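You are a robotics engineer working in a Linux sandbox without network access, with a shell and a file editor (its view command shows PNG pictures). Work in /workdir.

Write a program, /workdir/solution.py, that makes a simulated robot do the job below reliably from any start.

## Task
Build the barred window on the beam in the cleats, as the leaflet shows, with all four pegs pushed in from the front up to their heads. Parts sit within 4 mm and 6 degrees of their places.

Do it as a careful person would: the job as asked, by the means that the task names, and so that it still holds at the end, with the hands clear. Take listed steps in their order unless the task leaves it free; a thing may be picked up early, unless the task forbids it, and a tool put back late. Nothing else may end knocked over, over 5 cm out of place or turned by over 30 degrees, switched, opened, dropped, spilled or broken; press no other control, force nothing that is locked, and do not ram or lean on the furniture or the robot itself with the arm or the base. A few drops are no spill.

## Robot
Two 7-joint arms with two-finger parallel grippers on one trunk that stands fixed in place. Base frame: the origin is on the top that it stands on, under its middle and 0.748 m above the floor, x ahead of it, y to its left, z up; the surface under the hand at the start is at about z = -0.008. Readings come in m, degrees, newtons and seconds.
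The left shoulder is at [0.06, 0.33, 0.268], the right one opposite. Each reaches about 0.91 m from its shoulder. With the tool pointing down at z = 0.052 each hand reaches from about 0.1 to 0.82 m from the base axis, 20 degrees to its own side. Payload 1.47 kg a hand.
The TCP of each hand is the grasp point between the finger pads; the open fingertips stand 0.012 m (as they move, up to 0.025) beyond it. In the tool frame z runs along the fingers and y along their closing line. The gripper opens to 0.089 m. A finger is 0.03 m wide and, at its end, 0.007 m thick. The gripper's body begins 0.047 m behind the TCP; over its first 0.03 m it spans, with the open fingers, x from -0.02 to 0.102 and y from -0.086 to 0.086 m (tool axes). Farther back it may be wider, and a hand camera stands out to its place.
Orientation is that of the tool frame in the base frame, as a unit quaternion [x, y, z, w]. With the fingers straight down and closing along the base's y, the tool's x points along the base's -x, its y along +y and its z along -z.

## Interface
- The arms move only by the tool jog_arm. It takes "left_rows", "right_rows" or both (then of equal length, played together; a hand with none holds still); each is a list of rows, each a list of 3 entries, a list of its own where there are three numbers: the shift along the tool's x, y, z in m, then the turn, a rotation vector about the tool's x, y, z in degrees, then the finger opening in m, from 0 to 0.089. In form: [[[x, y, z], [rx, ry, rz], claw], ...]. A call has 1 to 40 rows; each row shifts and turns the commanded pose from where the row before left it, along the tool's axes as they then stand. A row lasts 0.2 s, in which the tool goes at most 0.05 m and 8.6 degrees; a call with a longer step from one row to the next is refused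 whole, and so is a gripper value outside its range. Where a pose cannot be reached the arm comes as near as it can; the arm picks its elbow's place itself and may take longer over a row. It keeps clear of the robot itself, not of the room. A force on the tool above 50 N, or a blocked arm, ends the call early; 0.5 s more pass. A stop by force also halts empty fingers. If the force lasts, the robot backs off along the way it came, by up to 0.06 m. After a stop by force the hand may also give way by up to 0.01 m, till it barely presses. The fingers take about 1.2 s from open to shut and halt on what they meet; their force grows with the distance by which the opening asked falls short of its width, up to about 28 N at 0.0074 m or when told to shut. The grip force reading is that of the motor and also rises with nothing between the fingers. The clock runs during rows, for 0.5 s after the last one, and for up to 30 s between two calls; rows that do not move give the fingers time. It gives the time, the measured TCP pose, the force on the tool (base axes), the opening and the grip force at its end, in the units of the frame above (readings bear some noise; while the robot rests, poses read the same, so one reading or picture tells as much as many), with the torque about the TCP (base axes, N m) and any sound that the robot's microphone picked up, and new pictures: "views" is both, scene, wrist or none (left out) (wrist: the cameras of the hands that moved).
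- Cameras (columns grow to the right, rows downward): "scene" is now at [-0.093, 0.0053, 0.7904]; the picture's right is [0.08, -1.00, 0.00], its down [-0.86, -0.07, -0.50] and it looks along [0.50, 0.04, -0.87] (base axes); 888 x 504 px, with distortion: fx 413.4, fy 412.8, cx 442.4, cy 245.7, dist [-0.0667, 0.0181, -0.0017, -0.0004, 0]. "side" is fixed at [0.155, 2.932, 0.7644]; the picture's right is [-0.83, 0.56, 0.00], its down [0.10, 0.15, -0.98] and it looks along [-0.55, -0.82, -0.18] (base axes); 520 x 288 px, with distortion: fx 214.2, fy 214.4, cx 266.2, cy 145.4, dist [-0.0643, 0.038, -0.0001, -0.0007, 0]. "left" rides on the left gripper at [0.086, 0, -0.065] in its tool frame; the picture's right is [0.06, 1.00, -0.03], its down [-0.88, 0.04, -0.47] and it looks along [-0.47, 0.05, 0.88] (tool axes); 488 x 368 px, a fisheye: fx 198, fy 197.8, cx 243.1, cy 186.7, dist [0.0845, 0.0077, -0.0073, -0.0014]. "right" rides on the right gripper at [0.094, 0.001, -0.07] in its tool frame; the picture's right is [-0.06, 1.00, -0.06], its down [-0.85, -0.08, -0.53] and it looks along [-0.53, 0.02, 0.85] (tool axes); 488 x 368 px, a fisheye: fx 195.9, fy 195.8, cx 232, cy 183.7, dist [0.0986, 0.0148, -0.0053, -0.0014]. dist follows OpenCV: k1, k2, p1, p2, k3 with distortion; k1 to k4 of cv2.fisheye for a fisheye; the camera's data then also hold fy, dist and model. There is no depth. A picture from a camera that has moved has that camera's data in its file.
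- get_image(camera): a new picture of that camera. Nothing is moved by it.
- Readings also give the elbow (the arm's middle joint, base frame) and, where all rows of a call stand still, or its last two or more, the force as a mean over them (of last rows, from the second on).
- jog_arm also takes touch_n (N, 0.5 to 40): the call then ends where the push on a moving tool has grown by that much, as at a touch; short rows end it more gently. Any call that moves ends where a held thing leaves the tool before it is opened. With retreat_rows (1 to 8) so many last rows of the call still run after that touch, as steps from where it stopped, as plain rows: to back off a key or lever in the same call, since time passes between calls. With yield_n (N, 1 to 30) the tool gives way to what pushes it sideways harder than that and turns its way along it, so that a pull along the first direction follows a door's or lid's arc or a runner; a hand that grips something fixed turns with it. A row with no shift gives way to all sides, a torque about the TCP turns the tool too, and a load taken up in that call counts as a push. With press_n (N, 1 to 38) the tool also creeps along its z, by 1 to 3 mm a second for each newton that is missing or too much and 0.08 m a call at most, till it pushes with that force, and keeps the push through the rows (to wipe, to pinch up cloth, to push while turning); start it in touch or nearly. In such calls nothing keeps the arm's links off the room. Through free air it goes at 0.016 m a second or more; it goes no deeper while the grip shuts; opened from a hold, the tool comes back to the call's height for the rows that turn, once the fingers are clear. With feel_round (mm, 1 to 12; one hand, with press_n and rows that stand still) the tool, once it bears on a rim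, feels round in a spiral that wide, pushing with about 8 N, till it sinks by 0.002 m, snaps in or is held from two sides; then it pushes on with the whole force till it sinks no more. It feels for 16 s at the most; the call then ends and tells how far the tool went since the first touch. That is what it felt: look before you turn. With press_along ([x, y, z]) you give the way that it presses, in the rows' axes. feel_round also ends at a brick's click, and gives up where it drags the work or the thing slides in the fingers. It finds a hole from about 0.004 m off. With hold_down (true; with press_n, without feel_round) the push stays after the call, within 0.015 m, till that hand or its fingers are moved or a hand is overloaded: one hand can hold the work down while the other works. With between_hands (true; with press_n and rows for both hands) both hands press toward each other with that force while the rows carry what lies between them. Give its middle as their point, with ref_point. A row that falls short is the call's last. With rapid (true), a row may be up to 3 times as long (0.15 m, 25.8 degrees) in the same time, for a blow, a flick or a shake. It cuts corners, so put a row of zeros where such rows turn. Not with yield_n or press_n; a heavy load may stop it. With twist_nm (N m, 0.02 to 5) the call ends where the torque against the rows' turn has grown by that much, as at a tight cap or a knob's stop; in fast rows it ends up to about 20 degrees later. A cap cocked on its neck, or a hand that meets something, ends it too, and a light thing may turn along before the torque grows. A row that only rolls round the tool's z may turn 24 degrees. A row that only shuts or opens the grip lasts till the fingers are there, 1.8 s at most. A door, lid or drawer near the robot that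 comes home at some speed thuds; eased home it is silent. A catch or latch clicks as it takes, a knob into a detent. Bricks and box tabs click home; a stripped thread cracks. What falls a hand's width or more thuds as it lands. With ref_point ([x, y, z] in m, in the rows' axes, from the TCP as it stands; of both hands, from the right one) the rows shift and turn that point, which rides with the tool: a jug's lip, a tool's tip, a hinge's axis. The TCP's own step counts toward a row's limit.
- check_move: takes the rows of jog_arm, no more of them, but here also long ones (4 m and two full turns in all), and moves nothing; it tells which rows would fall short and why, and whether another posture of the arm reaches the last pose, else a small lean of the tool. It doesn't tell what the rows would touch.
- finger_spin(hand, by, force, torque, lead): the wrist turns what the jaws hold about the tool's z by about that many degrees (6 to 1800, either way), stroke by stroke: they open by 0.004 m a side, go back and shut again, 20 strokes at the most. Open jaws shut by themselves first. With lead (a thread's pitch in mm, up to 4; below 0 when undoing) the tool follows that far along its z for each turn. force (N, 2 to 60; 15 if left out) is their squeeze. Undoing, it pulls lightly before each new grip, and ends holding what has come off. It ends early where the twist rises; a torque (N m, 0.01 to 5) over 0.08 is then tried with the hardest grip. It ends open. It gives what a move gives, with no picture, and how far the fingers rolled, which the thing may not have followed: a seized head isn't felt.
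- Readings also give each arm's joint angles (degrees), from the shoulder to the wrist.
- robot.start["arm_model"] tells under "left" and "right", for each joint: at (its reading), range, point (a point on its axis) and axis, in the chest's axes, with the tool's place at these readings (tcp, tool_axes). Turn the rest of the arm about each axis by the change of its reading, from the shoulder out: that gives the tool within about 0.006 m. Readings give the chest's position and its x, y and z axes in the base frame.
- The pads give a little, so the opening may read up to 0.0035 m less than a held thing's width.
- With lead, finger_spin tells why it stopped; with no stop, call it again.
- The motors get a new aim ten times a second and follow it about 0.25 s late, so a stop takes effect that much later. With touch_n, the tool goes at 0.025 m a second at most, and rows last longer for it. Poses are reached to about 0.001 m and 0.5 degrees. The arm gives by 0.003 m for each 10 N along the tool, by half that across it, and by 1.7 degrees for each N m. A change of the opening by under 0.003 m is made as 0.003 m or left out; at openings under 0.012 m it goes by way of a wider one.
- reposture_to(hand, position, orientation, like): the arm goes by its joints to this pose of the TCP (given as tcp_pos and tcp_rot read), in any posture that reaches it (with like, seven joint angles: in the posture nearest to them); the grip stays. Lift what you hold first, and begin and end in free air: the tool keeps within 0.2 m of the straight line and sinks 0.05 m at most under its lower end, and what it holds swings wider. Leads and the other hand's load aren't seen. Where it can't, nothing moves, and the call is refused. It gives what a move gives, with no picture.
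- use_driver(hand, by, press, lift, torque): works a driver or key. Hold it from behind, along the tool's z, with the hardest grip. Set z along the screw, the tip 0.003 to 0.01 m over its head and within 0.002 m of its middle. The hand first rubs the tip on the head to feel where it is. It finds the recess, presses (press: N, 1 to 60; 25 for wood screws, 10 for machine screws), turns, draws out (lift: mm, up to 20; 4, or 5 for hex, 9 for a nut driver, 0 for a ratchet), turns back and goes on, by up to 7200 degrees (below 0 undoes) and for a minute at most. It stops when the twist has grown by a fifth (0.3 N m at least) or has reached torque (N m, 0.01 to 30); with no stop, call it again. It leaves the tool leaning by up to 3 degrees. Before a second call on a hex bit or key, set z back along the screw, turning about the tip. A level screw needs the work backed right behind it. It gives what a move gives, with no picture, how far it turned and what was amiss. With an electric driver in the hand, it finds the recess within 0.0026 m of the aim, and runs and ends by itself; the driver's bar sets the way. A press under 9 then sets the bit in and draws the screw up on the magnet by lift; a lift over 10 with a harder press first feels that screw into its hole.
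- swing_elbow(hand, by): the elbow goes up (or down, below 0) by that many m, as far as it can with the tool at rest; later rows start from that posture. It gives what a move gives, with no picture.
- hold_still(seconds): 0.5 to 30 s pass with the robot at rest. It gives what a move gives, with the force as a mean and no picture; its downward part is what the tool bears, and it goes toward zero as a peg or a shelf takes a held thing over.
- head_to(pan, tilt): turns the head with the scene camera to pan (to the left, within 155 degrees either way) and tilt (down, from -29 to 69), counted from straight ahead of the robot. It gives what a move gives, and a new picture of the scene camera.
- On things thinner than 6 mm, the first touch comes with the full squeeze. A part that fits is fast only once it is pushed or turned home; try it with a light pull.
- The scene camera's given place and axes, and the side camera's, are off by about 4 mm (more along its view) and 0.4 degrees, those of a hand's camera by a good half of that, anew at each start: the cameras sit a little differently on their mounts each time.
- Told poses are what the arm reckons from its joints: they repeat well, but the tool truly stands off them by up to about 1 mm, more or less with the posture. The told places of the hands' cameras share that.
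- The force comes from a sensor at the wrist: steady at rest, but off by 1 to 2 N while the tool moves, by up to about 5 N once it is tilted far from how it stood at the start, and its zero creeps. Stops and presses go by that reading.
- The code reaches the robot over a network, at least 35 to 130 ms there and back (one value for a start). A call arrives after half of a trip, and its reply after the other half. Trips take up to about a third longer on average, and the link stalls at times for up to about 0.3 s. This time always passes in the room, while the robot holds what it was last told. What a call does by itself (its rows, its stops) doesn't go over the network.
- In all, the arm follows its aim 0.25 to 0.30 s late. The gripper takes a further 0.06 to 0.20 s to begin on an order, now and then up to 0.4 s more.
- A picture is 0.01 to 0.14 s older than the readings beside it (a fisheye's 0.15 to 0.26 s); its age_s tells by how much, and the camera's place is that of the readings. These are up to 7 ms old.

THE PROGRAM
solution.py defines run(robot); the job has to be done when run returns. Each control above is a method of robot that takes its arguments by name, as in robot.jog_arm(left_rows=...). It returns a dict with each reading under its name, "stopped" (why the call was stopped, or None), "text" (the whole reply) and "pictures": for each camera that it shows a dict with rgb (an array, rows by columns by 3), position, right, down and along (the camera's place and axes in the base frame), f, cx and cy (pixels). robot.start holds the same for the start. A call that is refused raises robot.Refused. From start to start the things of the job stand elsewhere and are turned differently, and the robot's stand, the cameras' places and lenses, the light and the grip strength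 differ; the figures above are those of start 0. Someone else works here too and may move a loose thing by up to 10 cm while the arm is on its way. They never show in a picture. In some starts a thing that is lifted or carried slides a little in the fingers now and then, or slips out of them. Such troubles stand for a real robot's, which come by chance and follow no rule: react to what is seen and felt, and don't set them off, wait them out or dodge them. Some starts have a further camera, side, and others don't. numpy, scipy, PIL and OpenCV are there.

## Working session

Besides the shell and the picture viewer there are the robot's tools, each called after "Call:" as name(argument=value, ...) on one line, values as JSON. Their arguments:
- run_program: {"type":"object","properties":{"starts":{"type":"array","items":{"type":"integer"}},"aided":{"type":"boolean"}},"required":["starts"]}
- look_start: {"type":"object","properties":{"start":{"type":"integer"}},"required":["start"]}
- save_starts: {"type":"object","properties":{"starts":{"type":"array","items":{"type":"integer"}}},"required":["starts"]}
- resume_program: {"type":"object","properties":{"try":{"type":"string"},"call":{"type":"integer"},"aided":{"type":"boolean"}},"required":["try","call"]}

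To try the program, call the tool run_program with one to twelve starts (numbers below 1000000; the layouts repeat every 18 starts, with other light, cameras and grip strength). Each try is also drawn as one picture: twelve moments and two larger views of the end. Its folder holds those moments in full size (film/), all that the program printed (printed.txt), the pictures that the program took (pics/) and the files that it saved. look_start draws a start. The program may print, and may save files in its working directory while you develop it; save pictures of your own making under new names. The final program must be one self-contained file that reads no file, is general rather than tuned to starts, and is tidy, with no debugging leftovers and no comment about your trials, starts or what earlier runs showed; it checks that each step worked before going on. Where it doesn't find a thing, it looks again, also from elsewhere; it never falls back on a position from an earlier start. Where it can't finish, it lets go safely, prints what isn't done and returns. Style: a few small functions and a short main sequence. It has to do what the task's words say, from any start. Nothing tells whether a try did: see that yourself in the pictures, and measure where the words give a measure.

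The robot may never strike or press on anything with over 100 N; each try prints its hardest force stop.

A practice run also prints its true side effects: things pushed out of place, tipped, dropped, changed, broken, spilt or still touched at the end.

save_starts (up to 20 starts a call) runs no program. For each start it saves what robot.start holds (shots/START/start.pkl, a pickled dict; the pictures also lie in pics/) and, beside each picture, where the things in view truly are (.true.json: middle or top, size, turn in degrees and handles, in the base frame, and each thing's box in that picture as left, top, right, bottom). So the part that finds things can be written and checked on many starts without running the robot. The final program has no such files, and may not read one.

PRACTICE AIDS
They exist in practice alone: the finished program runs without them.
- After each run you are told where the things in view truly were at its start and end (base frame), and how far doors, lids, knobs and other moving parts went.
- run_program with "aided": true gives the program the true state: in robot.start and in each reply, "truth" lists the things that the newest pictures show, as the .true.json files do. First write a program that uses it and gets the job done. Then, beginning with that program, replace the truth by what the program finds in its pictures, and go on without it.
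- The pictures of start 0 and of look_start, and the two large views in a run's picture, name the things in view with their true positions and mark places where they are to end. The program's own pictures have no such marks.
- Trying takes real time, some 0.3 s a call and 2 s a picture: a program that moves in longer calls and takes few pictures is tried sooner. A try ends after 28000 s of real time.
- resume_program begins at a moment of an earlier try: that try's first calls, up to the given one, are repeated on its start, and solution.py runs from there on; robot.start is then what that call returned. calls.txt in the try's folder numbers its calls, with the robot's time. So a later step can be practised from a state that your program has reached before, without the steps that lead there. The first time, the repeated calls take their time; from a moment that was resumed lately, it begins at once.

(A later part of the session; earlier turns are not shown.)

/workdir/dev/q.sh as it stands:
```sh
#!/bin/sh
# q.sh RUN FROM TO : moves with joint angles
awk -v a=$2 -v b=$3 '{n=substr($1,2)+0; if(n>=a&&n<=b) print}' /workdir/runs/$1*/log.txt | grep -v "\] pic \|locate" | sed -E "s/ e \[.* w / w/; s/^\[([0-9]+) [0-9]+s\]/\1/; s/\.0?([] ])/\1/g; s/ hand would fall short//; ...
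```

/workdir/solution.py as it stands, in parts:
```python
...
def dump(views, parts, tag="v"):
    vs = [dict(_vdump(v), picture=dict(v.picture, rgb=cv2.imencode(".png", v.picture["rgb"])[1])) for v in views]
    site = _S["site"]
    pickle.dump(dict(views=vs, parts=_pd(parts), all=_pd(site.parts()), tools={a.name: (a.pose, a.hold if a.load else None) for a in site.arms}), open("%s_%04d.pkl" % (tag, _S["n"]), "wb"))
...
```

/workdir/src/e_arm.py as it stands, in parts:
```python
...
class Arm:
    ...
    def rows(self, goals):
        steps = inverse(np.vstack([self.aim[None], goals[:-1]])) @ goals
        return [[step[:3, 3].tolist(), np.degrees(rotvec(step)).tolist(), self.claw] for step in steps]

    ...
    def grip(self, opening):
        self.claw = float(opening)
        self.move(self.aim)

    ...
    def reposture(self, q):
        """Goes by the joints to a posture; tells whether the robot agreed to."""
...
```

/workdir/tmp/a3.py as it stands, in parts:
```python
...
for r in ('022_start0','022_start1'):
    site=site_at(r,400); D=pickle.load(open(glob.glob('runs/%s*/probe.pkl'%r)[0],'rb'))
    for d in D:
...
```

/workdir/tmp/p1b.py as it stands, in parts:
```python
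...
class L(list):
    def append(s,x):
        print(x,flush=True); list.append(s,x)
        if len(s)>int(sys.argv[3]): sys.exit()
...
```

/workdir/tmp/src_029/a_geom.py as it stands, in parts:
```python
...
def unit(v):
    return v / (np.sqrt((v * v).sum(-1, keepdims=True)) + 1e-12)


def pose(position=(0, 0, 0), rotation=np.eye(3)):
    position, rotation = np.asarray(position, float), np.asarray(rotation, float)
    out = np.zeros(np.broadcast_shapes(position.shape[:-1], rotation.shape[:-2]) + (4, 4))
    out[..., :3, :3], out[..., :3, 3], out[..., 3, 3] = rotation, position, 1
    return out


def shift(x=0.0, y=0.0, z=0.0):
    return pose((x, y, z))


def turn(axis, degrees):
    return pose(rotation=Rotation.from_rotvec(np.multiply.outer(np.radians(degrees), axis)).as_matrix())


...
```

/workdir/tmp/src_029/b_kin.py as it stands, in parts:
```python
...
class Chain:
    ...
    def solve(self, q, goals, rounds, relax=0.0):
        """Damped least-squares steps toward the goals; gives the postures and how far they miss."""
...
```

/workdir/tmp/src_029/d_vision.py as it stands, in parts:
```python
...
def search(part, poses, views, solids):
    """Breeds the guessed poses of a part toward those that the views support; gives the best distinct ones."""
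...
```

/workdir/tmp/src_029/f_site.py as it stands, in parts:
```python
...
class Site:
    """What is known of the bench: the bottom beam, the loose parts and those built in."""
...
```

Call:
run_program(starts=[73,76,61,62,63,68,53,52])

```text
start 73: the program ran to its end; ended at 1927 s after 1140 calls; force stops 0; side effects: win peg0 is still touched; picture: runs/029_start73/film.png
truly, at the start (base frame, m): teak window post middle [0.471, -0.131, 0.022], turned -158.0 degrees; teak window post middle [0.347, -0.284, 0.013], turned -72.0 degrees; grey window bar middle [0.209, 0.535, 0.1], turned 138.0 degrees; grey window bar middle [0.271, 0.536, 0.1], turned 149.0 degrees; grey window bar middle [0.334, 0.537, 0.1], turned -171.0 degrees; grey window bar middle [0.21, 0.468, 0.1], turned 156.0 degrees; grey window bar middle [0.272, 0.469, 0.1], turned -47.0 degrees; grey window bar middle [0.335, 0.47, 0.1], turned 96.0 degrees; black bar collar middle [0.198, -0.049, 0.025], turned 160.0 degrees; black bar collar middle [0.082, -0.033, 0.017], turned 142.0 degrees; black tie strap middle [0.435, 0.317, 0.021], turned 87.0 degrees; black bar collar middle [0.179, -0.242, 0.025], turned 72.0 degrees; black bar collar middle [0.265, -0.187, 0.025], turned 132.0 degrees; black tie strap middle [0.441, 0.024, 0.021], turned -90.0 degrees; teak top beam middle [0.375, 0.17, 0.023], turned 86.0 degrees; bamboo peg middle [0.202, 0.255, 0.012], turned -102.0 degrees
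truly, at the end (base frame, m): teak window post middle [0.279, 0.008, 0.115], turned -89.0 degrees; teak window post middle [0.274, 0.325, 0.115], turned 91.0 degrees; grey window bar middle [0.276, 0.228, 0.114], turned 123.0 degrees; grey window bar middle [0.277, 0.187, 0.114], turned 58.0 degrees; grey window bar middle [0.275, 0.269, 0.114], turned 95.0 degrees; grey window bar middle [0.277, 0.145, 0.114], turned 159.0 degrees; grey window bar middle [0.278, 0.104, 0.114], turned 103.0 degrees; black bar collar middle [0.275, 0.269, 0.064], turned 83.0 degrees; black tie strap middle [0.277, 0.167, 0.136], turned 91.0 degrees; black bar collar middle [0.275, 0.27, 0.112], turned 160.0 degrees; black bar collar middle [0.278, 0.063, 0.064], turned 134.0 degrees; black tie strap middle [0.277, 0.167, 0.088], turned -89.0 degrees; teak top beam middle [0.276, 0.166, 0.206], turned 91.0 degrees; bamboo peg middle [0.36, 0.187, 0.013], turned -15.0 degrees; bamboo peg middle [0.202, 0.13, 0.012], turned -64.0 degrees; bamboo peg middle [0.199, 0.066, 0.012], turned -87.0 degrees
globals().get("LIMIT", 700): raise RuntimeError("no progress")
                                                                             ^^^^^^^^^^^^^^^^^^^^^^^^^^^^^^^^^
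RuntimeError: no progress

built 15 calls 1139 robot 1927s real 2448s cpu 432s

start 76: the program ran to its end; ended at 2422 s after 1405 calls; force stops 0; side effects: none; picture: runs/029_start76/film.png
truly, at the start (base frame, m): teak window post middle [0.369, -0.144, 0.1], turned 141.0 degrees; teak window post middle [0.403, -0.265, 0.019], turned 101.0 degrees; grey window bar middle [0.304, 0.475, 0.096], turned -36.0 degrees; grey window bar middle [0.364, 0.467, 0.096], turned 44.0 degrees; grey window bar middle [0.424, 0.458, 0.096], turned 57.0 degrees; grey window bar middle [0.294, 0.41, 0.096], turned 47.0 degrees; grey window bar middle [0.355, 0.402, 0.096], turned 176.0 degrees; grey window bar middle [0.415, 0.393, 0.096], turned 103.0 degrees; black bar collar middle [0.236, -0.091, 0.023], turned 63.0 degrees; black bar collar middle [0.2, 0.004, 0.023], turned -71.0 degrees; black tie strap middle [0.487, 0.236, 0.018], turned -94.0 degrees; black bar collar middle [0.169, -0.229, 0.023], turned -145.0 degrees; black bar collar middle [0.047, -0.208, 0.014], turned 71.0 degrees; black tie strap middle [0.446, -0.054, 0.018], turned 88.0 degrees; teak top beam middle [0.4, 0.109, 0.021], turned 80.0 degrees; bamboo peg middle [0.255, 0.212, 0.01], turned -87.0 degrees
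truly, at the end (base frame, m): teak window post middle [0.336, 0.262, 0.11], turned -98.0 degrees; teak window post middle [0.293, -0.044, 0.11], turned 82.0 degrees; grey window bar middle [0.317, 0.129, 0.109], turned -52.0 degrees; grey window bar middle [0.311, 0.089, 0.109], turned -22.0 degrees; grey window bar middle [0.323, 0.169, 0.109], turned 56.0 degrees; grey window bar middle [0.306, 0.049, 0.109], turned 44.0 degrees; grey window bar middle [0.3, 0.009, 0.109], turned 127.0 degrees; grey window bar middle [0.329, 0.209, 0.109], turned 83.0 degrees; black bar collar middle [0.3, 0.01, 0.06], turned -27.0 degrees; black tie strap middle [0.315, 0.108, 0.13], turned -98.0 degrees; black bar collar middle [0.301, 0.009, 0.107], turned 166.0 degrees; black tie strap middle [0.315, 0.109, 0.084], turned 82.0 degrees; teak top beam middle [0.315, 0.109, 0.199], turned 82.0 degrees; bamboo peg middle [0.328, 0.263, 0.195], turned -98.0 degrees; bamboo peg middle [0.285, -0.043, 0.195], turned -98.0 degrees; window leaflet middle [0.661, -0.015, 0.126], turned -99.0 degrees
built 19 calls 1405 robot 2422s real 3572s cpu 566s

start 61: the program ran to its end; ended at 2575 s after 1424 calls; force stops 0; side effects: none; picture: runs/029_start61/film.png
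truly, at the start (base frame, m): teak window post middle [0.391, -0.614, 0.022], turned 84.0 degrees; teak window post middle [0.131, -0.591, 0.02], turned 52.0 degrees; grey window bar middle [0.277, 0.222, 0.104], turned -73.0 degrees; grey window bar middle [0.339, 0.215, 0.104], turned -30.0 degrees; grey window bar middle [0.402, 0.209, 0.104], turned 23.0 degrees; grey window bar middle [0.27, 0.154, 0.104], turned 104.0 degrees; grey window bar middle [0.332, 0.148, 0.104], turned 176.0 degrees; grey window bar middle [0.395, 0.141, 0.104], turned -151.0 degrees; black bar collar middle [0.216, -0.357, 0.028], turned -83.0 degrees; black bar collar middle [0.227, -0.32, 0.028], turned -89.0 degrees; black tie strap middle [0.472, -0.023, 0.023], turned -85.0 degrees; black bar collar middle [0.173, -0.543, 0.028], turned -35.0 degrees; black bar collar middle [0.222, -0.548, 0.028], turned 19.0 degrees; black tie strap middle [0.441, -0.323, 0.023], turned -95.0 degrees; teak top beam middle [0.396, -0.17, 0.026], turned 87.0 degrees; bamboo peg middle [0.238, -0.071, 0.015], turned -160.0 degrees
truly, at the end (base frame, m): teak window post middle [0.285, -0.315, 0.118], turned 84.0 degrees; teak window post middle [0.318, 0.003, 0.118], turned 84.0 degrees; grey window bar middle [0.308, -0.094, 0.117], turned -56.0 degrees; grey window bar middle [0.304, -0.136, 0.117], turned 43.0 degrees; grey window bar middle [0.313, -0.053, 0.117], turned 9.0 degrees; grey window bar middle [0.295, -0.218, 0.117], turned 102.0 degrees; grey window bar middle [0.291, -0.26, 0.117], turned -141.0 degrees; grey window bar middle [0.3, -0.177, 0.117], turned -149.0 degrees; black bar collar middle [0.313, -0.053, 0.115], turned -92.0 degrees; black bar collar middle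 [0.291, -0.26, 0.115], turned -178.0 degrees; black tie strap middle [0.302, -0.156, 0.091], turned -96.0 degrees; black bar collar middle [0.291, -0.26, 0.067], turned -24.0 degrees; black bar collar middle [0.313, -0.053, 0.067], turned -105.0 degrees; black tie strap middle [0.302, -0.157, 0.14], turned -96.0 degrees; teak top beam middle [0.301, -0.157, 0.21], turned 84.0 degrees; bamboo peg middle [0.318, -0.663, 0.004], turned 58.0 degrees
globals().get("LIMIT", 700): raise RuntimeError("no progress")
                                                                             ^^^^^^^^^^^^^^^^^^^^^^^^^^^^^^^^^
RuntimeError: no progress

built 16 calls 1421 robot 2575s real 3372s cpu 700s

start 62: the program ran to its end; ended at 2011 s after 1330 calls; force stops 0; side effects: none; picture: runs/029_start62/film.png
truly, at the start (base frame, m): teak window post middle [0.373, -0.156, 0.062], turned 99.0 degrees; teak window post middle [0.354, -0.213, 0.111], turned 18.0 degrees; grey window bar middle [0.279, 0.592, 0.107], turned 37.0 degrees; grey window bar middle [0.343, 0.591, 0.107], turned -171.0 degrees; grey window bar middle [0.407, 0.589, 0.107], turned 10.0 degrees; grey window bar middle [0.277, 0.524, 0.107], turned 69.0 degrees; grey window bar middle [0.341, 0.522, 0.107], turned -157.0 degrees; grey window bar middle [0.405, 0.52, 0.107], turned 67.0 degrees; black bar collar middle [0.065, 0.099, 0.021], turned 64.0 degrees; black bar collar middle [0.227, -0.001, 0.03], turned 89.0 degrees; black tie strap middle [0.503, 0.357, 0.025], turned -82.0 degrees; black bar collar middle [0.244, -0.127, 0.03], turned -129.0 degrees; black bar collar middle [0.21, -0.197, 0.03], turned -80.0 degrees; black tie strap middle [0.495, 0.056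, 0.025], turned 95.0 degrees; teak top beam middle [0.431, 0.216, 0.028], turned 88.0 degrees; bamboo peg middle [0.254, 0.308, 0.016], turned -72.0 degrees
truly, at the end (base frame, m): teak window post middle [0.338, 0.374, 0.121], turned -92.0 degrees; teak window post middle [0.329, 0.05, 0.121], turned 89.0 degrees; grey window bar middle [0.337, 0.317, 0.12], turned 23.0 degrees; grey window bar middle [0.334, 0.233, 0.12], turned 103.0 degrees; grey window bar middle [0.335, 0.275, 0.12], turned -7.0 degrees; grey window bar middle [0.333, 0.191, 0.12], turned 72.0 degrees; grey window bar middle [0.333, 0.105, 0.12], turned 168.0 degrees; grey window bar middle [0.332, 0.148, 0.12], turned 69.0 degrees; black bar collar middle [0.337, 0.317, 0.118], turned -53.0 degrees; black bar collar middle [0.337, 0.318, 0.069], turned 80.0 degrees; black tie strap middle [0.334, 0.211, 0.094], turned -91.0 degrees; black bar collar middle [0.332, 0.106, 0.069], turned -115.0 degrees; black bar collar middle [0.333, 0.105, 0.118], turned 36.0 degrees; black tie strap middle [0.41, 0.213, 0.011], turned 89.0 degrees; teak top beam middle [0.447, -0.317, 0.019], turned -5.0 degrees; bamboo peg middle [0.254, 0.307, 0.016], turned -72.0 degrees
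globals().get("LIMIT", 700): raise RuntimeError("no progress")
                                                                             ^^^^^^^^^^^^^^^^^^^^^^^^^^^^^^^^^
RuntimeError: no progress

built 13 calls 1330 robot 2011s real 2276s cpu 350s

start 63: the program ran to its end; ended at 2009 s after 1268 calls; force stops 0; side effects: none; picture: runs/029_start63/film.png
truly, at the start (base frame, m): teak window post middle [0.555, -0.537, 0.112], turned -37.0 degrees; teak window post middle [0.565, -0.628, 0.112], turned -97.0 degrees; grey window bar middle [0.196, 0.119, 0.107], turned 175.0 degrees; grey window bar middle [0.259, 0.134, 0.107], turned 56.0 degrees; grey window bar middle [0.322, 0.149, 0.107], turned 144.0 degrees; grey window bar middle [0.212, 0.051, 0.107], turned -96.0 degrees; grey window bar middle [0.275, 0.066, 0.107], turned -93.0 degrees; grey window bar middle [0.338, 0.081, 0.107], turned -24.0 degrees; black bar collar middle [0.303, -0.434, 0.029], turned 107.0 degrees; black bar collar middle [0.326, -0.378, 0.029], turned 1.0 degrees; black tie strap middle [0.47, -0.048, 0.024], turned -58.0 degrees; black bar collar middle [0.386, -0.636, 0.029], turned 8.0 degrees; black bar collar middle [0.325, -0.632, 0.029], turned 42.0 degrees; black tie strap middle [0.545, -0.348, 0.024], turned -72.0 degrees; teak top beam middle [0.441, -0.221, 0.027], turned 106.0 degrees; bamboo peg middle [0.246, -0.18, 0.015], turned -36.0 degrees
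truly, at the end (base frame, m): teak window post middle [0.311, -0.079, 0.122], turned 103.0 degrees; teak window post middle [0.386, -0.399, 0.122], turned -77.0 degrees; grey window bar middle [0.334, -0.177, 0.121], turned -139.0 degrees; grey window bar middle [0.344, -0.218, 0.121], turned 132.0 degrees; grey window bar middle [0.324, -0.135, 0.121], turned 160.0 degrees; grey window bar middle [0.363, -0.302, 0.121], turned -91.0 degrees; grey window bar middle [0.374, -0.344, 0.121], turned -151.0 degrees; grey window bar middle [0.354, -0.26, 0.121], turned -5.0 degrees; black bar collar middle [0.324, -0.135, 0.069], turned 126.0 degrees; black bar collar middle [0.374, -0.344, 0.119], turned -3.0 degrees; black tie strap middle [0.35, -0.239, 0.094], turned -77.0 degrees; black bar collar middle [0.325, -0.135, 0.119], turned 87.0 degrees; black bar collar middle [0.374, -0.343, 0.069], turned 108.0 degrees; black tie strap middle [0.349, -0.239, 0.144], turned -77.0 degrees; teak top beam middle [0.349, -0.24, 0.216], turned 103.0 degrees; bamboo peg middle [0.302, -0.082, 0.212], turned -77.0 degrees
built 19 calls 1266 robot 2009s real 3195s cpu 333s

start 68: the program ran to its end; ended at 2024 s after 1348 calls; force stops 0; side effects: none; picture: runs/029_start68/film.png
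truly, at the start (base frame, m): teak window post middle [0.329, -0.147, 0.051], turned 82.0 degrees; teak window post middle [0.425, -0.252, 0.049], turned 125.0 degrees; grey window bar middle [0.185, 0.448, 0.093], turned 128.0 degrees; grey window bar middle [0.244, 0.456, 0.093], turned -55.0 degrees; grey window bar middle [0.304, 0.463, 0.093], turned -1.0 degrees; grey window bar middle [0.193, 0.383, 0.093], turned 40.0 degrees; grey window bar middle [0.253, 0.391, 0.093], turned -75.0 degrees; grey window bar middle [0.313, 0.399, 0.093], turned -89.0 degrees; black bar collar middle [0.27, -0.159, 0.02], turned -172.0 degrees; black bar collar middle [0.176, -0.081, 0.012], turned 103.0 degrees; black tie strap middle [0.422, 0.268, 0.016], turned -85.0 degrees; black bar collar middle [0.239, -0.349, 0.012], turned -109.0 degrees; black bar collar middle [0.344, -0.291, 0.02], turned 79.0 degrees; black tie strap middle [0.462, -0.027, 0.016], turned 84.0 degrees; teak top beam middle [0.383, 0.103, 0.018], turned 96.0 degrees; bamboo peg middle [0.209, 0.179, 0.007], turned -113.0 degrees
truly, at the end (base frame, m): teak window post middle [0.274, 0.253, 0.107], turned -82.0 degrees; teak window post middle [0.313, -0.05, 0.107], turned -83.0 degrees; grey window bar middle [0.281, 0.2, 0.106], turned 142.0 degrees; grey window bar middle [0.291, 0.121, 0.106], turned -128.0 degrees; grey window bar middle [0.286, 0.161, 0.106], turned -14.0 degrees; grey window bar middle [0.301, 0.042, 0.106], turned 104.0 degrees; grey window bar middle [0.307, 0.002, 0.106], turned -131.0 degrees; grey window bar middle [0.296, 0.082, 0.106], turned -91.0 degrees; black bar collar middle [0.307, 0.002, 0.104], turned -106.0 degrees; black bar collar middle [0.281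, 0.2, 0.057], turned -169.0 degrees; black tie strap middle [0.294, 0.101, 0.127], turned -82.0 degrees; black bar collar middle [0.281, 0.2, 0.104], turned -130.0 degrees; black bar collar middle [0.307, 0.002, 0.057], turned 136.0 degrees; black tie strap middle [0.294, 0.102, 0.081], turned 97.0 degrees; teak top beam middle [0.294, 0.101, 0.195], turned 97.0 degrees; bamboo peg middle [0.305, -0.052, 0.191], turned -82.0 degrees
built 19 calls 1348 robot 2024s real 3031s cpu 290s

start 53: the program ran to its end; ended at 2000 s after 1459 calls; force stops 0; side effects: none; picture: runs/029_start53/film.png
truly, at the start (base frame, m): teak window post middle [0.412, -0.175, 0.024], turned 81.0 degrees; teak window post middle [0.273, -0.296, 0.022], turned -19.0 degrees; grey window bar middle [0.29, 0.606, 0.1], turned -106.0 degrees; grey window bar middle [0.351, 0.601, 0.1], turned 83.0 degrees; grey window bar middle [0.411, 0.597, 0.1], turned -96.0 degrees; grey window bar middle [0.285, 0.541, 0.1], turned -84.0 degrees; grey window bar middle [0.346, 0.536, 0.1], turned 50.0 degrees; grey window bar middle [0.406, 0.531, 0.1], turned 66.0 degrees; black bar collar middle [0.121, 0.069, 0.019], turned 102.0 degrees; black bar collar middle [0.058, 0.227, 0.019], turned -43.0 degrees; black tie strap middle [0.492, 0.375, 0.023], turned -74.0 degrees; black bar collar middle [0.148, -0.13, 0.019], turned -34.0 degrees; black bar collar middle [0.266, -0.129, 0.028], turned -78.0 degrees; black tie strap middle [0.465, 0.09, 0.023], turned 82.0 degrees; teak top beam middle [0.4, 0.24, 0.026], turned 90.0 degrees; bamboo peg middle [0.26, 0.329, 0.015], turned -126.0 degrees
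truly, at the end (base frame, m): teak window post middle [0.314, 0.089, 0.114], turned -94.0 degrees; teak window post middle [0.338, 0.396, 0.114], turned 86.0 degrees; grey window bar middle [0.331, 0.302, 0.114], turned -118.0 degrees; grey window bar middle [0.328, 0.262, 0.114], turned -19.0 degrees; grey window bar middle [0.334, 0.342, 0.114], turned -133.0 degrees; grey window bar middle [0.321, 0.182, 0.114], turned -80.0 degrees; grey window bar middle [0.319, 0.142, 0.114], turned 11.0 degrees; grey window bar middle [0.324, 0.222, 0.114], turned 70.0 degrees; black bar collar middle [0.334, 0.342, 0.065], turned 32.0 degrees; black bar collar middle [0.319, 0.142, 0.112], turned 29.0 degrees; black tie strap middle [0.327, 0.242, 0.135], turned -94.0 degrees; black bar collar middle [0.334, 0.342, 0.112], turned 45.0 degrees; black bar collar middle [0.319, 0.141, 0.065], turned -3.0 degrees; black tie strap middle [0.326, 0.242, 0.088], turned 86.0 degrees; teak top beam middle [0.326, 0.242, 0.203], turned 86.0 degrees; bamboo peg middle [0.306, 0.089, 0.2], turned -94.0 degrees
built 19 calls 1455 robot 2000s real 3223s cpu 330s

start 52: the program ran to its end; ended at 2025 s after 1394 calls; force stops 0; side effects: none; picture: runs/029_start52/film.png
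truly, at the start (base frame, m): teak window post middle [0.446, -0.672, 0.109], turned 124.0 degrees; teak window post middle [0.565, -0.624, 0.109], turned 65.0 degrees; grey window bar middle [0.189, 0.033, 0.104], turned 175.0 degrees; grey window bar middle [0.251, 0.047, 0.104], turned -36.0 degrees; grey window bar middle [0.312, 0.061, 0.104], turned 0.0 degrees; grey window bar middle [0.204, -0.034, 0.104], turned -9.0 degrees; grey window bar middle [0.266, -0.02, 0.104], turned -117.0 degrees; grey window bar middle [0.328, -0.006, 0.104], turned 93.0 degrees; black bar collar middle [0.309, -0.586, 0.028], turned 85.0 degrees; black bar collar middle [0.094, -0.443, 0.019], turned -104.0 degrees; black tie strap middle [0.455, -0.137, 0.023], turned -77.0 degrees; black bar collar middle [0.36, -0.711, 0.028], turned 169.0 degrees; black bar collar middle [0.236, -0.766, 0.019], turned 174.0 degrees; black tie strap middle [0.526, -0.436, 0.023], turned -96.0 degrees; teak top beam middle [0.427, -0.297, 0.026], turned 100.0 degrees; bamboo peg middle [0.241, -0.248, 0.014], turned -138.0 degrees
truly, at the end (base frame, m): teak window post middle [0.3, -0.163, 0.118], turned -77.0 degrees; teak window post middle [0.372, -0.476, 0.118], turned 103.0 degrees; grey window bar middle [0.313, -0.217, 0.117], turned -130.0 degrees; grey window bar middle [0.331, -0.299, 0.117], turned -122.0 degrees; grey window bar middle [0.322, -0.258, 0.117], turned 28.0 degrees; grey window bar middle [0.341, -0.34, 0.117], turned -3.0 degrees; grey window bar middle [0.36, -0.422, 0.117], turned -157.0 degrees; grey window bar middle [0.35, -0.381, 0.117], turned 88.0 degrees; black bar collar middle [0.313, -0.217, 0.067], turned 159.0 degrees; black bar collar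 middle [0.36, -0.422, 0.116], turned -26.0 degrees; black tie strap middle [0.337, -0.319, 0.091], turned -77.0 degrees; black bar collar middle [0.36, -0.421, 0.067], turned -130.0 degrees; black bar collar middle [0.313, -0.217, 0.116], turned -158.0 degrees; black tie strap middle [0.337, -0.32, 0.14], turned -77.0 degrees; teak top beam middle [0.336, -0.32, 0.211], turned 103.0 degrees; bamboo peg middle [0.292, -0.164, 0.029], turned -77.0 degrees
built 19 calls 1393 robot 2025s real 3160s cpu 293s
```

```bash
cd /workdir; cat dev/tr.sh dev/ev.sh; grep -n "SAVED" runs/029_start62/log.txt | tail -3; dev/ev.sh 029_start62 780 1400 | cut -c1-210 | head -70
```

```text
#!/bin/sh
# tr.sh RUN : only what is out of the ordinary
/workdir/dev/ev.sh $1 ${2:-0} ${3:-99999} | awk '
/PLAN/ {plan=$0; started=1; next}
!started {next}
/ take / {s=($4=="top")?$6:$5; if (s>0.4 || ($4=="peg" && s>0.25)) next}
/ sight / {s=($4=="top")?$6:$5; l=$0; sub(/.*dhold/,"",l); gsub(/[][-]/," ",l); n=split(l,a," "); m=0; for(i=1;i<=n;i++) if(a[i]+0>m) m=a[i]+0; if (s>0.55 && m<4) next}
/\] out / {if ($4-$8<2.5) next}
/\] length / {if ($4<2.5 && $4>-2.5) next}
/BOARD/ {l=$0; sub(/.*BOARD/,"",l); gsub(/[][-]/," ",l); split(l,a," "); if (a[1]>0.5 && a[3]<3) next}
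/SEEN/ {s=($4=="top")?$6:$5; l=$0; sub(/.*SEEN[^[]*/,"",l); gsub(/[][-]/," ",l); n=split(l,a," "); m=0; for(i=1;i<=3;i++) if(a[i]+0>m) m=a[i]+0; if (s>0.55 && m<2.5) next}
/Traceback/ {next}
{if (plan!="") {sub(/ cost [0-9.]*/,"",plan); print plan}; plan=""; sub(/ \[\] dhold/,""); if (/PUSH/) sub(/ \[\[.*/,""); print}' | sed -E 's/^\[([0-9]+) [0-9]+s\]/\1/' | uniq -c -f1 | sed -E 's/^ *1 //; s/^ *([0-9]+) ([0-9]+ )/\1x \2/; s/([[ -])0\./\1./g'
#!/bin/sh
# ev.sh RUN : events only
grep -vE "^\[[0-9]+ [0-9]+s\] (jog|rep|pic|check|hol|SAVED|again|goto)" /workdir/runs/$1*/log.txt | sed -E 's/ drift .*//; s/ toolx.*//; s/\.0?([] ])/\1/g' | awk -v a=${2:-0} -v b=${3:-99999} '{n=substr($1,2)+0; if(n>=a&&n<=b) print}' | cut -c1-130
790:[723 1085s] SAVED 11
831:[760 1153s] SAVED 12
941:[866 1309s] SAVED 13
[794 1198s] locate collar 0.87 [-0.772 -0.635 -0.018 0.384 -0.149 0]
[801 1212s] locate collar 0.88 [-0.773 -0.634 -0.015 0.384 -0.149 0.001]
[801 1212s] PLAN collar left cost 3.1 from [0.384 -0.149 0.001] to [0.106 0 0.11] tilts 17 75
[813 1244s] take collar 0.73 [-0.1 -0.4 0.1] 1.2
[829 1263s] sight collar 0.81 [] dhold [-0.4 0.7 0.2] [-0.1 -0.6 -0.2]
[832 1265s] sight collar 0.69 [] dhold [-0.1 -0.3 -0.1] [0.1 -0.6 -0.2]
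[855 1293s] out 0.7 of 119 goal 0 7
[866 1309s] SEEN collar 0.71 [1.5 2.6 0.1] [0.5 0.1 -0.1]
[866 1309s] TROUBLE no strap can be gripped
[875 1320s] SEEN strap 0.36 [2.1 1.8 69.8] [3.1 0.3 -0.6]
[895 1343s] locate strap 0.6 [0 -0.025 -1 -0.003 0.076 0.003]
[904 1362s] locate strap 0.69 [-0 -0.009 -1 -0.003 0.076 0.003]
[904 1362s] TROUBLE no strap can be gripped
[913 1378s] SEEN strap 0.35 [-0.3 0.7 11.1] [3.9 -0.8 -1]
[927 1402s] locate strap 0.53 [-0 0.058 0.998 -0.003 0.076 0.003]
[936 1419s] locate strap 0.58 [-0.001 -0.004 -1 -0.003 0.076 0.003]
[936 1419s] TROUBLE no strap can be gripped
[945 1434s] SEEN strap 0.34 [0.3 3.2 70.3] [3.5 0.6 -0.6]
[962 1454s] locate strap 0.6 [-0.002 0.048 -0.999 -0.003 0.076 0.003]
[971 1476s] locate strap 0.63 [0.001 -0.005 1 -0.003 0.076 0.003]
[971 1476s] TROUBLE no strap can be gripped
[980 1490s] SEEN strap 0.36 [0.3 -0.5 -0.6] [2 0 -0.2]
[997 1510s] locate strap 0.55 [0.001 0.021 1 -0.003 0.076 0.003]
[1004 1520s] locate strap 0.56 [-0.001 0.006 1 -0.003 0.076 0.003]
[1004 1520s] TROUBLE no strap can be gripped
[1013 1538s] SEEN strap 0.39 [2.1 -0.7 70] [0.9 -0.5 -1]
[1030 1560s] locate strap 0.58 [-0.002 0.027 -1 -0.003 0.076 0.003]
[1039 1578s] locate strap 0.6 [-0 -0.009 1 -0.003 0.076 0.003]
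[1039 1578s] TROUBLE no strap can be gripped
[1048 1592s] SEEN strap 0.38 [1.2 -0.7 3.1] [-0.2 0.1 -0]
[1068 1611s] locate strap 0.54 [-0.002 0.035 -0.999 -0.003 0.076 0.003]
[1077 1629s] locate strap 0.58 [0.001 -0.002 1 -0.002 0.076 0.003]
[1077 1629s] TROUBLE no strap can be gripped
[1086 1642s] SEEN strap 0.35 [-1.7 -0.8 70.3] [1 0.1 -2.3]
[1106 1664s] locate strap 0.56 [-0.001 0.061 -0.998 -0.003 0.076 0.003]
[1118 1686s] locate strap 0.59 [0.001 -0.006 1 -0.003 0.076 0.003]
[1118 1686s] TROUBLE no strap can be gripped
[1127 1700s] SEEN strap 0.34 [0.8 -1.2 -0.8] [-1.2 0.1 0.3]
[1141 1719s] locate strap 0.56 [0.005 -0.026 1 -0.002 0.076 0.003]
[1150 1737s] locate strap 0.59 [0.001 -0.006 1 -0.003 0.076 0.003]
[1150 1737s] TROUBLE no strap can be gripped
[1159 1750s] SEEN strap 0.37 [1.8 -0.9 -1.5] [0.4 -1.1 1.5]
[1176 1774s] locate strap 0.55 [-0 -0.034 0.999 -0.003 0.076 0.003]
[1185 1790s] locate strap 0.6 [0.001 -0.001 1 -0.003 0.076 0.003]
[1185 1790s] TROUBLE no strap can be gripped
[1194 1804s] SEEN strap 0.35 [0.9 -0.8 8.3] [0.3 -0.6 -0.6]
[1211 1824s] locate strap 0.53 [0.004 -0.028 1 -0.002 0.076 0.003]
[1220 1840s] locate strap 0.57 [0.001 -0.005 1 -0.002 0.076 0.003]
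[1220 1840s] TROUBLE no strap can be gripped
[1229 1854s] SEEN strap 0.37 [1.2 -1.1 56.7] [-0.5 0.2 -0.1]
[1243 1876s] locate strap 0.54 [0.002 -0.051 0.999 -0.003 0.076 0.003]
[1252 1898s] locate strap 0.59 [0.001 -0.001 1 -0.003 0.076 0.003]
[1252 1898s] TROUBLE no strap can be gripped
[1261 1911s] SEEN strap 0.38 [1.8 2 69.2] [0.6 0.3 -0.1]
[1281 1933s] locate strap 0.56 [-0.003 0.058 -0.998 -0.003 0.076 0.003]
[1290 1952s] locate strap 0.6 [0.002 -0.008 1 -0.003 0.076 0.003]
[1290 1952s] TROUBLE no strap can be gripped
[1299 1964s] SEEN strap 0.36 [1.4 -0.3 70] [1.7 0.2 -2.1]
[1316 1984s] locate strap 0.59 [0.003 -0.008 1 -0.002 0.076 0.003]
[1325 2001s] locate strap 0.6 [-0 -0.005 1 -0.002 0.076 0.003]
[1325 2001s] TROUBLE no strap can be gripped
[1330 2011s] Traceback (most recent call last): File "solution.py", line 1868, in run try: _run(spy) ~~~~^^^^^ File "solution.py",
```

```bash
cd /workdir && dev/ev.sh 029_start62 0 790 | grep -E "strap|top beam|TROUBLE" | cut -c1-150 | head -30; ls runs/029_start62/*.pkl | grep "l_0904"; python dev/show.py 1 3 runs/029_start62/l_0904.pkl; cat dev/show.py | head -30
```

```text
[41 42s] locate top beam 0.69 [0 -0.001 1 -0.007 0.098 0.02]
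[78 97s] locate strap 0.77 [0.001 0.006 1 0.152 0.166 0.017]
[78 97s] locate strap 0.68 [-0.001 0.004 1 -0.15 0.166 0.017]
[90 144s] TROUBLE the fingers missed a post
[123 198s] TROUBLE the fingers missed a post
[234 360s] PLAN top beam right cost 1.4 from [-0.007 0.098 0.02] to [0.526 0.126 0.011] tilts 0 0
[243 374s] take top beam 0.51 [0.2 -0.6 0] 0.0
[601 913s] PLAN strap right cost 2 from [0.152 0.166 0.017] to [0 -0 0.086] tilts 0 0
[610 927s] take strap 0.88 [0.3 -0.5 -0] 0.1
[617 938s] TROUBLE the arm was stopped on its way
[624 949s] SEEN strap 0.32 [0.1 0.1 125.7] [-0.8 -0.4 -0.6]
[641 970s] locate strap 0.91 [0.001 -0.007 1 -0.003 0.076 0.002]
[650 991s] locate strap 0.9 [-0.001 0.002 -1 -0.003 0.076 0.003]
[650 991s] PLAN strap left cost 2.3 from [-0.15 0.166 0.017] to [0 -0 0.086] tilts 0 0
[654 999s] take strap 0.88 [-1 -0.4 0.1] 0.0
[667 1017s] sight strap 0.91 [] dhold [0.3 -0.4 0.4] [0.1 0 -0]
[670 1019s] sight strap 0.91 [] dhold [0.1 -0.4 -0.2] [-0 0 0]
[706 1055s] sight strap 0.87 [] dhold [-0.7 1 -0.4] [0 -0.2 0]
[709 1057s] sight strap 0.87 [] dhold [0.1 -0.7 1.4] [-0 0.1 -0]
[723 1085s] SEEN strap 0.82 [-0.6 1.1 0] [-0.2 -0 0]
[775 1176s] TROUBLE the arm was stopped on its way
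runs/029_start62/l_0904.pkl
# show.py scale cols dumps...
exec(open('/workdir/dev/lib.py').read())
ims=[]
for f in sys.argv[3:]:
    views,parts,allp,tools=load_dump(f)
    ims+=[overlay(v,parts,float(sys.argv[1])) for v in views]
sheet(ims,int(sys.argv[2]))
```

View /workdir/tmp/m.png

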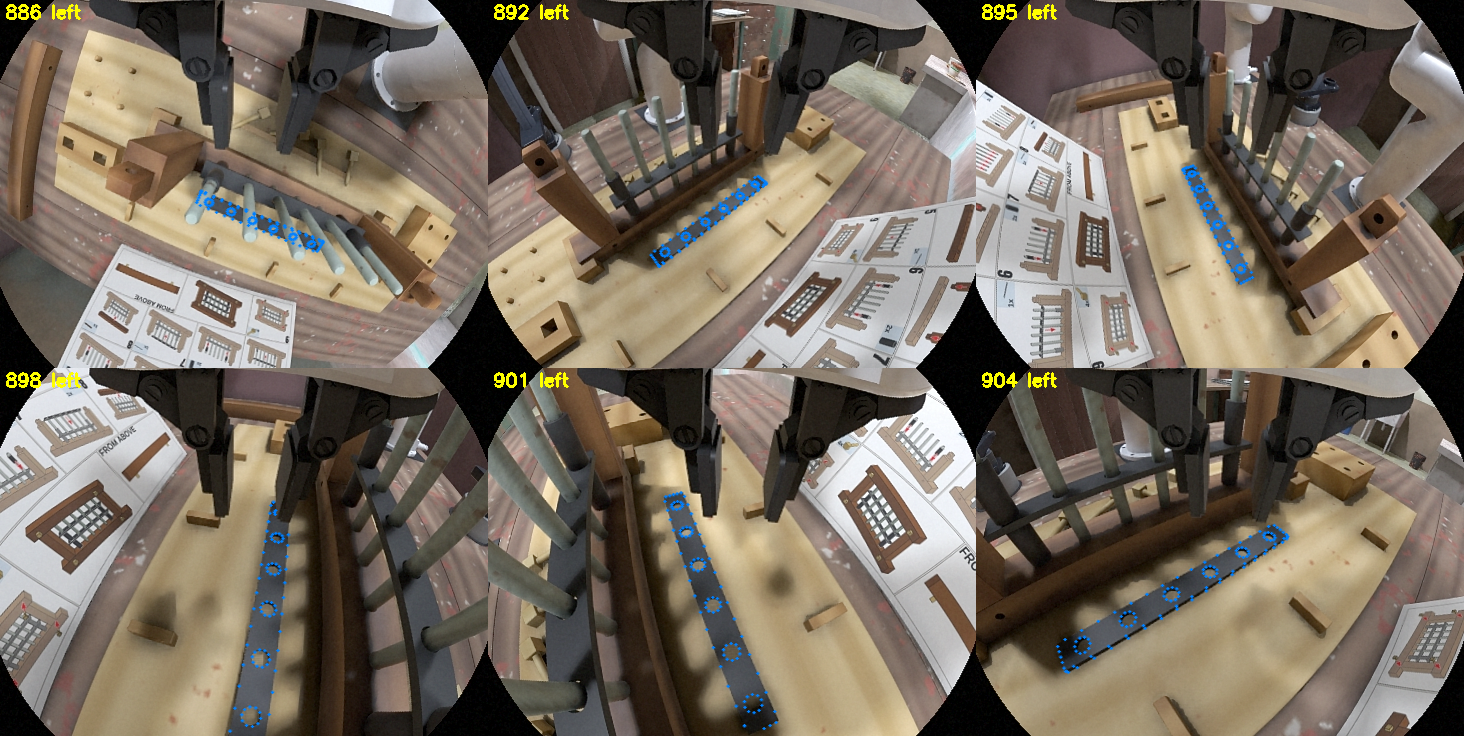

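```bash
cd /workdir && for s in 73 76 61 62 63 68 53 52; do echo "== $s"; grep -E "left the|leaves|no longer h|blocked|thud" runs/029_start$s/log.txt | sed -E 's/ e \[.*q \[[^]]*\]//' | cut -c1-170; done; dev/tr.sh 029_start73 | grep -v locate | tail -45
```

```text
== 73
[725 1121s] rep left 0 p [-411.3 66.9 386.1] t1 stopped (left hand): the held thing left the tool; the commanded pose is now the measured one ['heard: thud', 'stopped (le
[924 1487s] jog left 25 p [-477.2 16.3 91.1] t44 stopped in row 8 (left hand): the held thing left the tool; the commanded pose is now the measured one
[1013 1698s] jog left 28 p [-90.8 122.9 157.9] t24 stopped in row 19 (left hand): the held thing left the tool; the commanded pose is now the measured one ['heard: thud']
== 76
[239 403s] rep left 0 p [41.9 13.5 498.4] t1 stopped (left hand): the held thing left the tool; the commanded pose is now the measured one ['heard: thud', 'stopped (left 
[576 1042s] rep left 0 p [187.1 -3.2 395.7] t1 stopped (left hand): the held thing left the tool; the commanded pose is now the measured one ['heard: thud', 'stopped (lef
== 61
== 62
[617 938s] rep right 0 p [5.8 10.5 322.9] t0 stopped (right hand): the held thing left the tool; the commanded pose is now the measured one ['stopped (right hand): the he
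[775 1176s] jog left 6 p [412.6 -114.5 360.3] t0 stopped in row 6 (left hand): the held thing left the tool; the commanded pose is now the measured one ['heard: thud']
== 63
== 68
== 53
== 52
90 PLAN post right from [.451 .063 .008] to [-.159 0 .11] tilts 30 60
106 sight post .68 [-6 .2 2.5] [.5 -.9 .6]
209 PLAN bar left from [-.302 -0 .096] to [.103 0 .11] tilts 1 0
228 length -37.1
236 NOWAY right [90 7 -1 122 -36 73 -48] [.03 .027]
706 PLAN top beam left from [-.569 -.111 .011] to [0 0 .202] tilts 0 0
725 TROUBLE the arm was stopped on its way
829 PLAN peg left from [-.506 .044 -.002] to [-.159 -.032 .023] tilts 52 52
842 NOWAY left [-46 -3 -3 165 35 66 -167] [.03 .03]
842 NOWAY left [-133 -54 92 160 63 106 165] [.03 .005]
842 TROUBLE the peg can't be brought to its place as it is held
869 PLAN peg left from [-.011 .154 .007] to [-.159 -.032 .023] tilts 53 52
882 NOWAY left [-46 -3 -3 165 35 66 -167] [.03 .03]
882 NOWAY left [-134 -54 92 160 63 106 165] [.03 .005]
882 TROUBLE the peg can't be brought to its place as it is held
912 PLAN peg left from [-.475 .03 -.001] to [-.159 -.032 .023] tilts 51 52
920 NOWAY left [-46 -2 -3 165 35 66 -167] [.03 .03]
921 NOWAY left [-133 -54 92 160 63 106 165] [.03 .005]
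921 TROUBLE the peg can't be brought to its place as it is held
924 TROUBLE the arm was stopped on its way
946 PLAN peg left from [-.471 .006 -.002] to [-.159 -.032 .023] tilts 53 52
957 NOWAY left [-46 -3 -3 165 36 66 -167] [.03 .03]
958 NOWAY left [-133 -55 92 159 64 107 165] [.03 .006]
958 TROUBLE the peg can't be brought to its place as it is held
999 PLAN peg left from [-.494 -.036 -.002] to [-.159 -.032 .023] tilts 52 52
1010 NOWAY left [-46 -3 -3 165 35 66 -167] [.03 .03]
1010 NOWAY left [-133 -54 92 160 63 106 165] [.03 .005]
1010 TROUBLE the peg can't be brought to its place as it is held
1013 TROUBLE the arm was stopped on its way
1117 PLAN peg left from [-.104 .085 .007] to [-.159 -.032 .023] tilts 54 52
1133 NOWAY left [-46 -3 -3 165 36 66 -167] [.03 .03]
1133 NOWAY left [-133 -55 92 160 64 107 165] [.03 .006]
1133 TROUBLE the peg can't be brought to its place as it is held
```

```bash
cd /workdir && cat dev/replay.py; dev/q.sh 029_start73 829 843 | cut -c1-250; dev/tr.sh 029_start61 | grep -v locate | tail -50
```

```text
# site_at(run, call): rebuilds the Site of a run at a call (state file + joint readings from the log)
exec(open('/workdir/dev/lib.py').read())
import re
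def site_at(run,call,state=None):
    d=glob.glob('/workdir/runs/%s*'%run)[0]; s=int(d.split('start')[1])
    fs=[f for f in sorted(glob.glob(d+'/state_*.pkl')) if int(f[-8:-4])<=call]
    st=pickle.load(open(state or fs[-1],'rb'))
    start=pickle.load(open('/workdir/shots/%d/start.pkl'%(s if os.path.exists('/workdir/shots/%d'%s) else s%18),'rb')); start['arm_model']=st['model']
    site=Site(types.SimpleNamespace(start=start)); mk=lambda l:[Part(k,np.array(p),s) for k,p,s in l]
    site.beam,site.loose,site.built,site.keep_out=mk(st['beam'])[0],mk(st['loose']),mk(st['built']),NO_BOXES; site.leaflet=np.array(st['leaflet'])
    for a,e,m in zip(site.arms,st['err'],st['mount']):
        a.camera_error,a.mount=np.array(e),np.array(m)
        for l in open(d+'/log.txt'):
            m=re.match(r'\[(\d+) \d+s\] (?:jog|rep) %s .* w ([\d.]+) q \[([^\]]*)\]'%a.name,l)
            if m and int(m[1])<=call: a.opening=float(m[2])/1000; a.q=np.radians(list(map(float,m[3].split())))
        a.pose=a.aim=a.chain.forward(a.q[None])[0][0]
    return site
829 jog left 7 p [-496.9 72.9 63.2] t52 w23.1 q [-26 34 -6 106 -34 81 149]
829 PLAN peg left cost 5.1 from [-0.506 0.044 -0.002] to [-0.159 -0.032 0.023] tilts 52 52 toolx [0.6 -0 0.8] [-81 23 3 134 68 56 -152] [-46 -3 -3 165 35 66 -167]
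829 goto right 0 0 100 138
830 jog left 1 p [-496.9 72.8 63] t52 w28.3 q [-26 34 -6 106 -34 81 149]
832 jog left 22 p [-434 32 129.5] t33 w28.3 q [-55 11 -2 120 14 80 -2]
833 jog left 22 p [-512.6 24.6 54.3] t52 w28.3 q [-76 18 -2 135 66 60 -148]
834 take peg 0.35 [0.7 1.4 -0.2] 0.1
835 jog left 1 p [-514.7 25.1 54.2] t52 w28.3 q [-76 18 -2 135 66 60 -148]
836 jog left 9 {'touch_n': 6} p [-514.3 25.6 20.6] t52 w28.3 q [-76 24 -2 133 69 58 -152]
837 jog left 1 p [-514.4 25.6 20.6] t52 w15.6 q [-76 24 -2 133 69 58 -152]
838 jog left 3 p [-514 25.4 53.8] t52 w15.6 q [-76 18 -3 135 66 60 -148]
839 check left ["left: row 7 (row 7: meet the robot's body; short by 0.013 m and 0 degrees; no clear posture; it does with the tool turned by [-15.0, 0.0, 0] degrees about the base axes)"]
840 check left ["left: row 10 (row 10: meet the robot's body; short by 0.006 m and 0 degrees; no clear posture; it does with the tool turned by [-15.0, 0.0, 0] degrees about the base axes)"]
841 check left ["left: row 12 (row 12: meet the robot's body; short by 0.012 m and 0 degrees; no clear posture; it does with the tool turned by [-15.0, 0.0, 0] degrees about the base axes)"]
842 check left ["left: row 14 (row 14: meet the robot's body; short by 0.01 m and 0 degrees; no clear posture; it does with the tool turned by [-15.0, 0.0, 0] degrees about the base axes)"]
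842 NOWAY left [-46 -3 -3 165 35 66 -167] [0.03 0.03]
842 NOWAY left [-133 -54 92 160 63 106 165] [0.03 0.005]
842 TROUBLE the peg can't be brought to its place as it is held
843 jog left 1 p [-514.4 25.5 53.8] t52 w15.6 q [-76 18 -3 135 67 60 -148]
72 PLAN post right from [.447 .137 .013] to [-.16 -0 .112] tilts 14 75
84 TROUBLE the fingers missed a post
306 PLAN bar left from [-.305 -0 .097] to [.104 -0 .112] tilts 1 0
322 NOWAY right [92 -44 4 158 -25 94 -43] [.03 .03]
322 NOWAY right [139 31 3 165 125 -52 16] [.03 .03]
502 PLAN bar left from [-.377 .064 .099] to [-.104 0 .112] tilts 4 0
511 take bar .2 [-2.6 -2.4 -.1] 1.7
517 NOWAY right [81 -13 3 148 -52 59 -55] [.03 .03]
523 length -2.5
670 PLAN collar left from [.208 -.064 .021] to [-.104 0 .109] tilts 1 0
675 NOWAY left [77 61 0 51 1 68 -35] [.03 .025]
675 TROUBLE there is no free way
708 PLAN collar left from [.171 -.057 .022] to [.104 0 .109] tilts 30 30
735 sight collar .51 [-3.5 .7 .3] [.8 4.6 -.6]
738 sight collar .68 [-2.4 -.1 .6] [.1 4 -.1]
765 out 117.6 of 117 goal 43 7
774 sight collar .74 [6.2 .6 -2.2] [-.3 -10.1 .2]
785 sight collar .6 [-2.8 -.4 1.1] [-.4 5.2 .3]
820 out 112.1 of 117 goal 57 10
836 sight collar .72 [4.5 .5 -1.3] [.2 -6.1 -.2]
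836 TROUBLE a collar would not go in
842 NOWAY left [70 46 34 98 -46 95 -172] [.03 -.024]
847 NOWAY left [155 69 -62 105 10 74 172] [.03 .001]
1019 PLAN peg left from [-.034 -.088 .006] to [-.16 -.032 .023] tilts 21 20
1078 SEEN peg .72 [-.1 -11.3 .4] [-1.5 .7 .6]
1078 PUSH right 1
1138 PLAN peg right from [-.099 -.082 .007] to [.16 -.032 .023] tilts 52 52
1153 NOWAY right [-43 -6 -5 168 40 64 -165] [.029 .03]
1153 TROUBLE the peg can't be brought to its place as it is held
1279 PLAN peg right from [.469 .1 -.002] to [.16 -.032 .023] tilts 52 52
1292 NOWAY right [-43 -6 -5 168 40 65 -165] [.03 .03]
1292 TROUBLE the peg can't be brought to its place as it is held
1340 PLAN peg right from [0 -.214 -0] to [.16 -.032 .023] tilts 52 52
1361 NOWAY right [-43 -6 -5 169 41 64 -165] [.018 .03]
1361 TROUBLE the peg can't be brought to its place as it is held
1403 PLAN peg right from [.502 .072 -.003] to [.16 -.032 .023] tilts 52 52
1413 NOWAY right [-43 -6 -5 169 41 64 -165] [.03 .03]
1413 TROUBLE the peg can't be brought to its place as it is held
```

```bash
cd /workdir && grep -h "check" runs/029_start61/log.txt | tail -3 | cut -c1-300; cat > tmp/probe_body.py <<'EOF'

import pickle, re
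def log(*a): pass
def run(robot):
    site = Site(robot); out = []
    for arm in site.arms:
        side = np.sign(arm.chain.shoulder[1]); S = arm.chain.shoulder * (1, 1, 0)
        def tool(tilt, yaw=0):
            z = np.array([0, -side * np.sin(np.radians(tilt)), -np.cos(np.radians(tilt))]); x = unit(Z - z * z[2])
            return turn(Z, yaw) @ pose(rotation=np.column_stack([x, np.cross(z, x), z]))
        high = pose(S + (0.25, side * 0.1, 0.33)) @ tool(52)
        q = arm.chain.solve(np.radians([[-46, -20, 0, 125, 40, 70, -150]]), high[None], 30)[0][0]
        print(arm.name, arm.reposture(q), np.degrees(arm.q).round())
        for opening in (0.016, 0.03):
            arm.grip(opening)
            for tilt, dy, z, yaw in product((45, 52, 60, 68), (-0.04, -0.01, 0.02), (0.033, 0.06, 0.09), (0,)):
                if opening > 0.02 and (tilt != 52 or z > 0.05): continue
                xs = np.arange(0.2, 0.085, -0.003)
                way = [pose(S + (x, side * dy, z)) @ tool(tilt, yaw) @ shift(z=-0.0261) for x in xs]
                r = robot.check_move(**{arm.name + "_rows": arm.rows(np.array(way))})
                m = re.search(r"fall short: row (\d+).*?\(row \d+: ([^;]*)", r["text"])
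                out.append((arm.name, opening, tilt, dy, z, xs[int(m[1]) - 1] if m else None, m and m[2], way))
    pickle.dump(out, open("probe.pkl", "wb"))
EOF
cat src/a_geom.py src/b_kin.py src/c_shapes.py src/d_vision.py src/e_arm.py src/f_site.py tmp/probe_body.py > solution.py
```

```text
[1361 2400s] check right ["right hand would fall short: row 22 (row 22: the arm would meet the robot's body; short by 0.022 m and 0.0 degrees; no clear posture reaches the last pose from here; it does with the tool turned by [1.0, 9.0, 12.0] degrees about the base axes)"]
[1412 2557s] check right ["right hand would fall short: row 7 (row 7: the arm would meet the robot's body; short by 0.085 m and 0.0 degrees; no clear posture reaches the last pose from here; it does with the tool turned by [1.0, 9.0, 12.0] degrees about the base axes)"]
[1413 2557s] check right ["right hand would fall short: row 8 (row 8: the arm would meet the robot's body; short by 0.022 m and 0.0 degrees; no clear posture reaches the last pose from here; it does with the tool turned by [1.0, 9.0, 12.0] degrees about the base axes)"]
```

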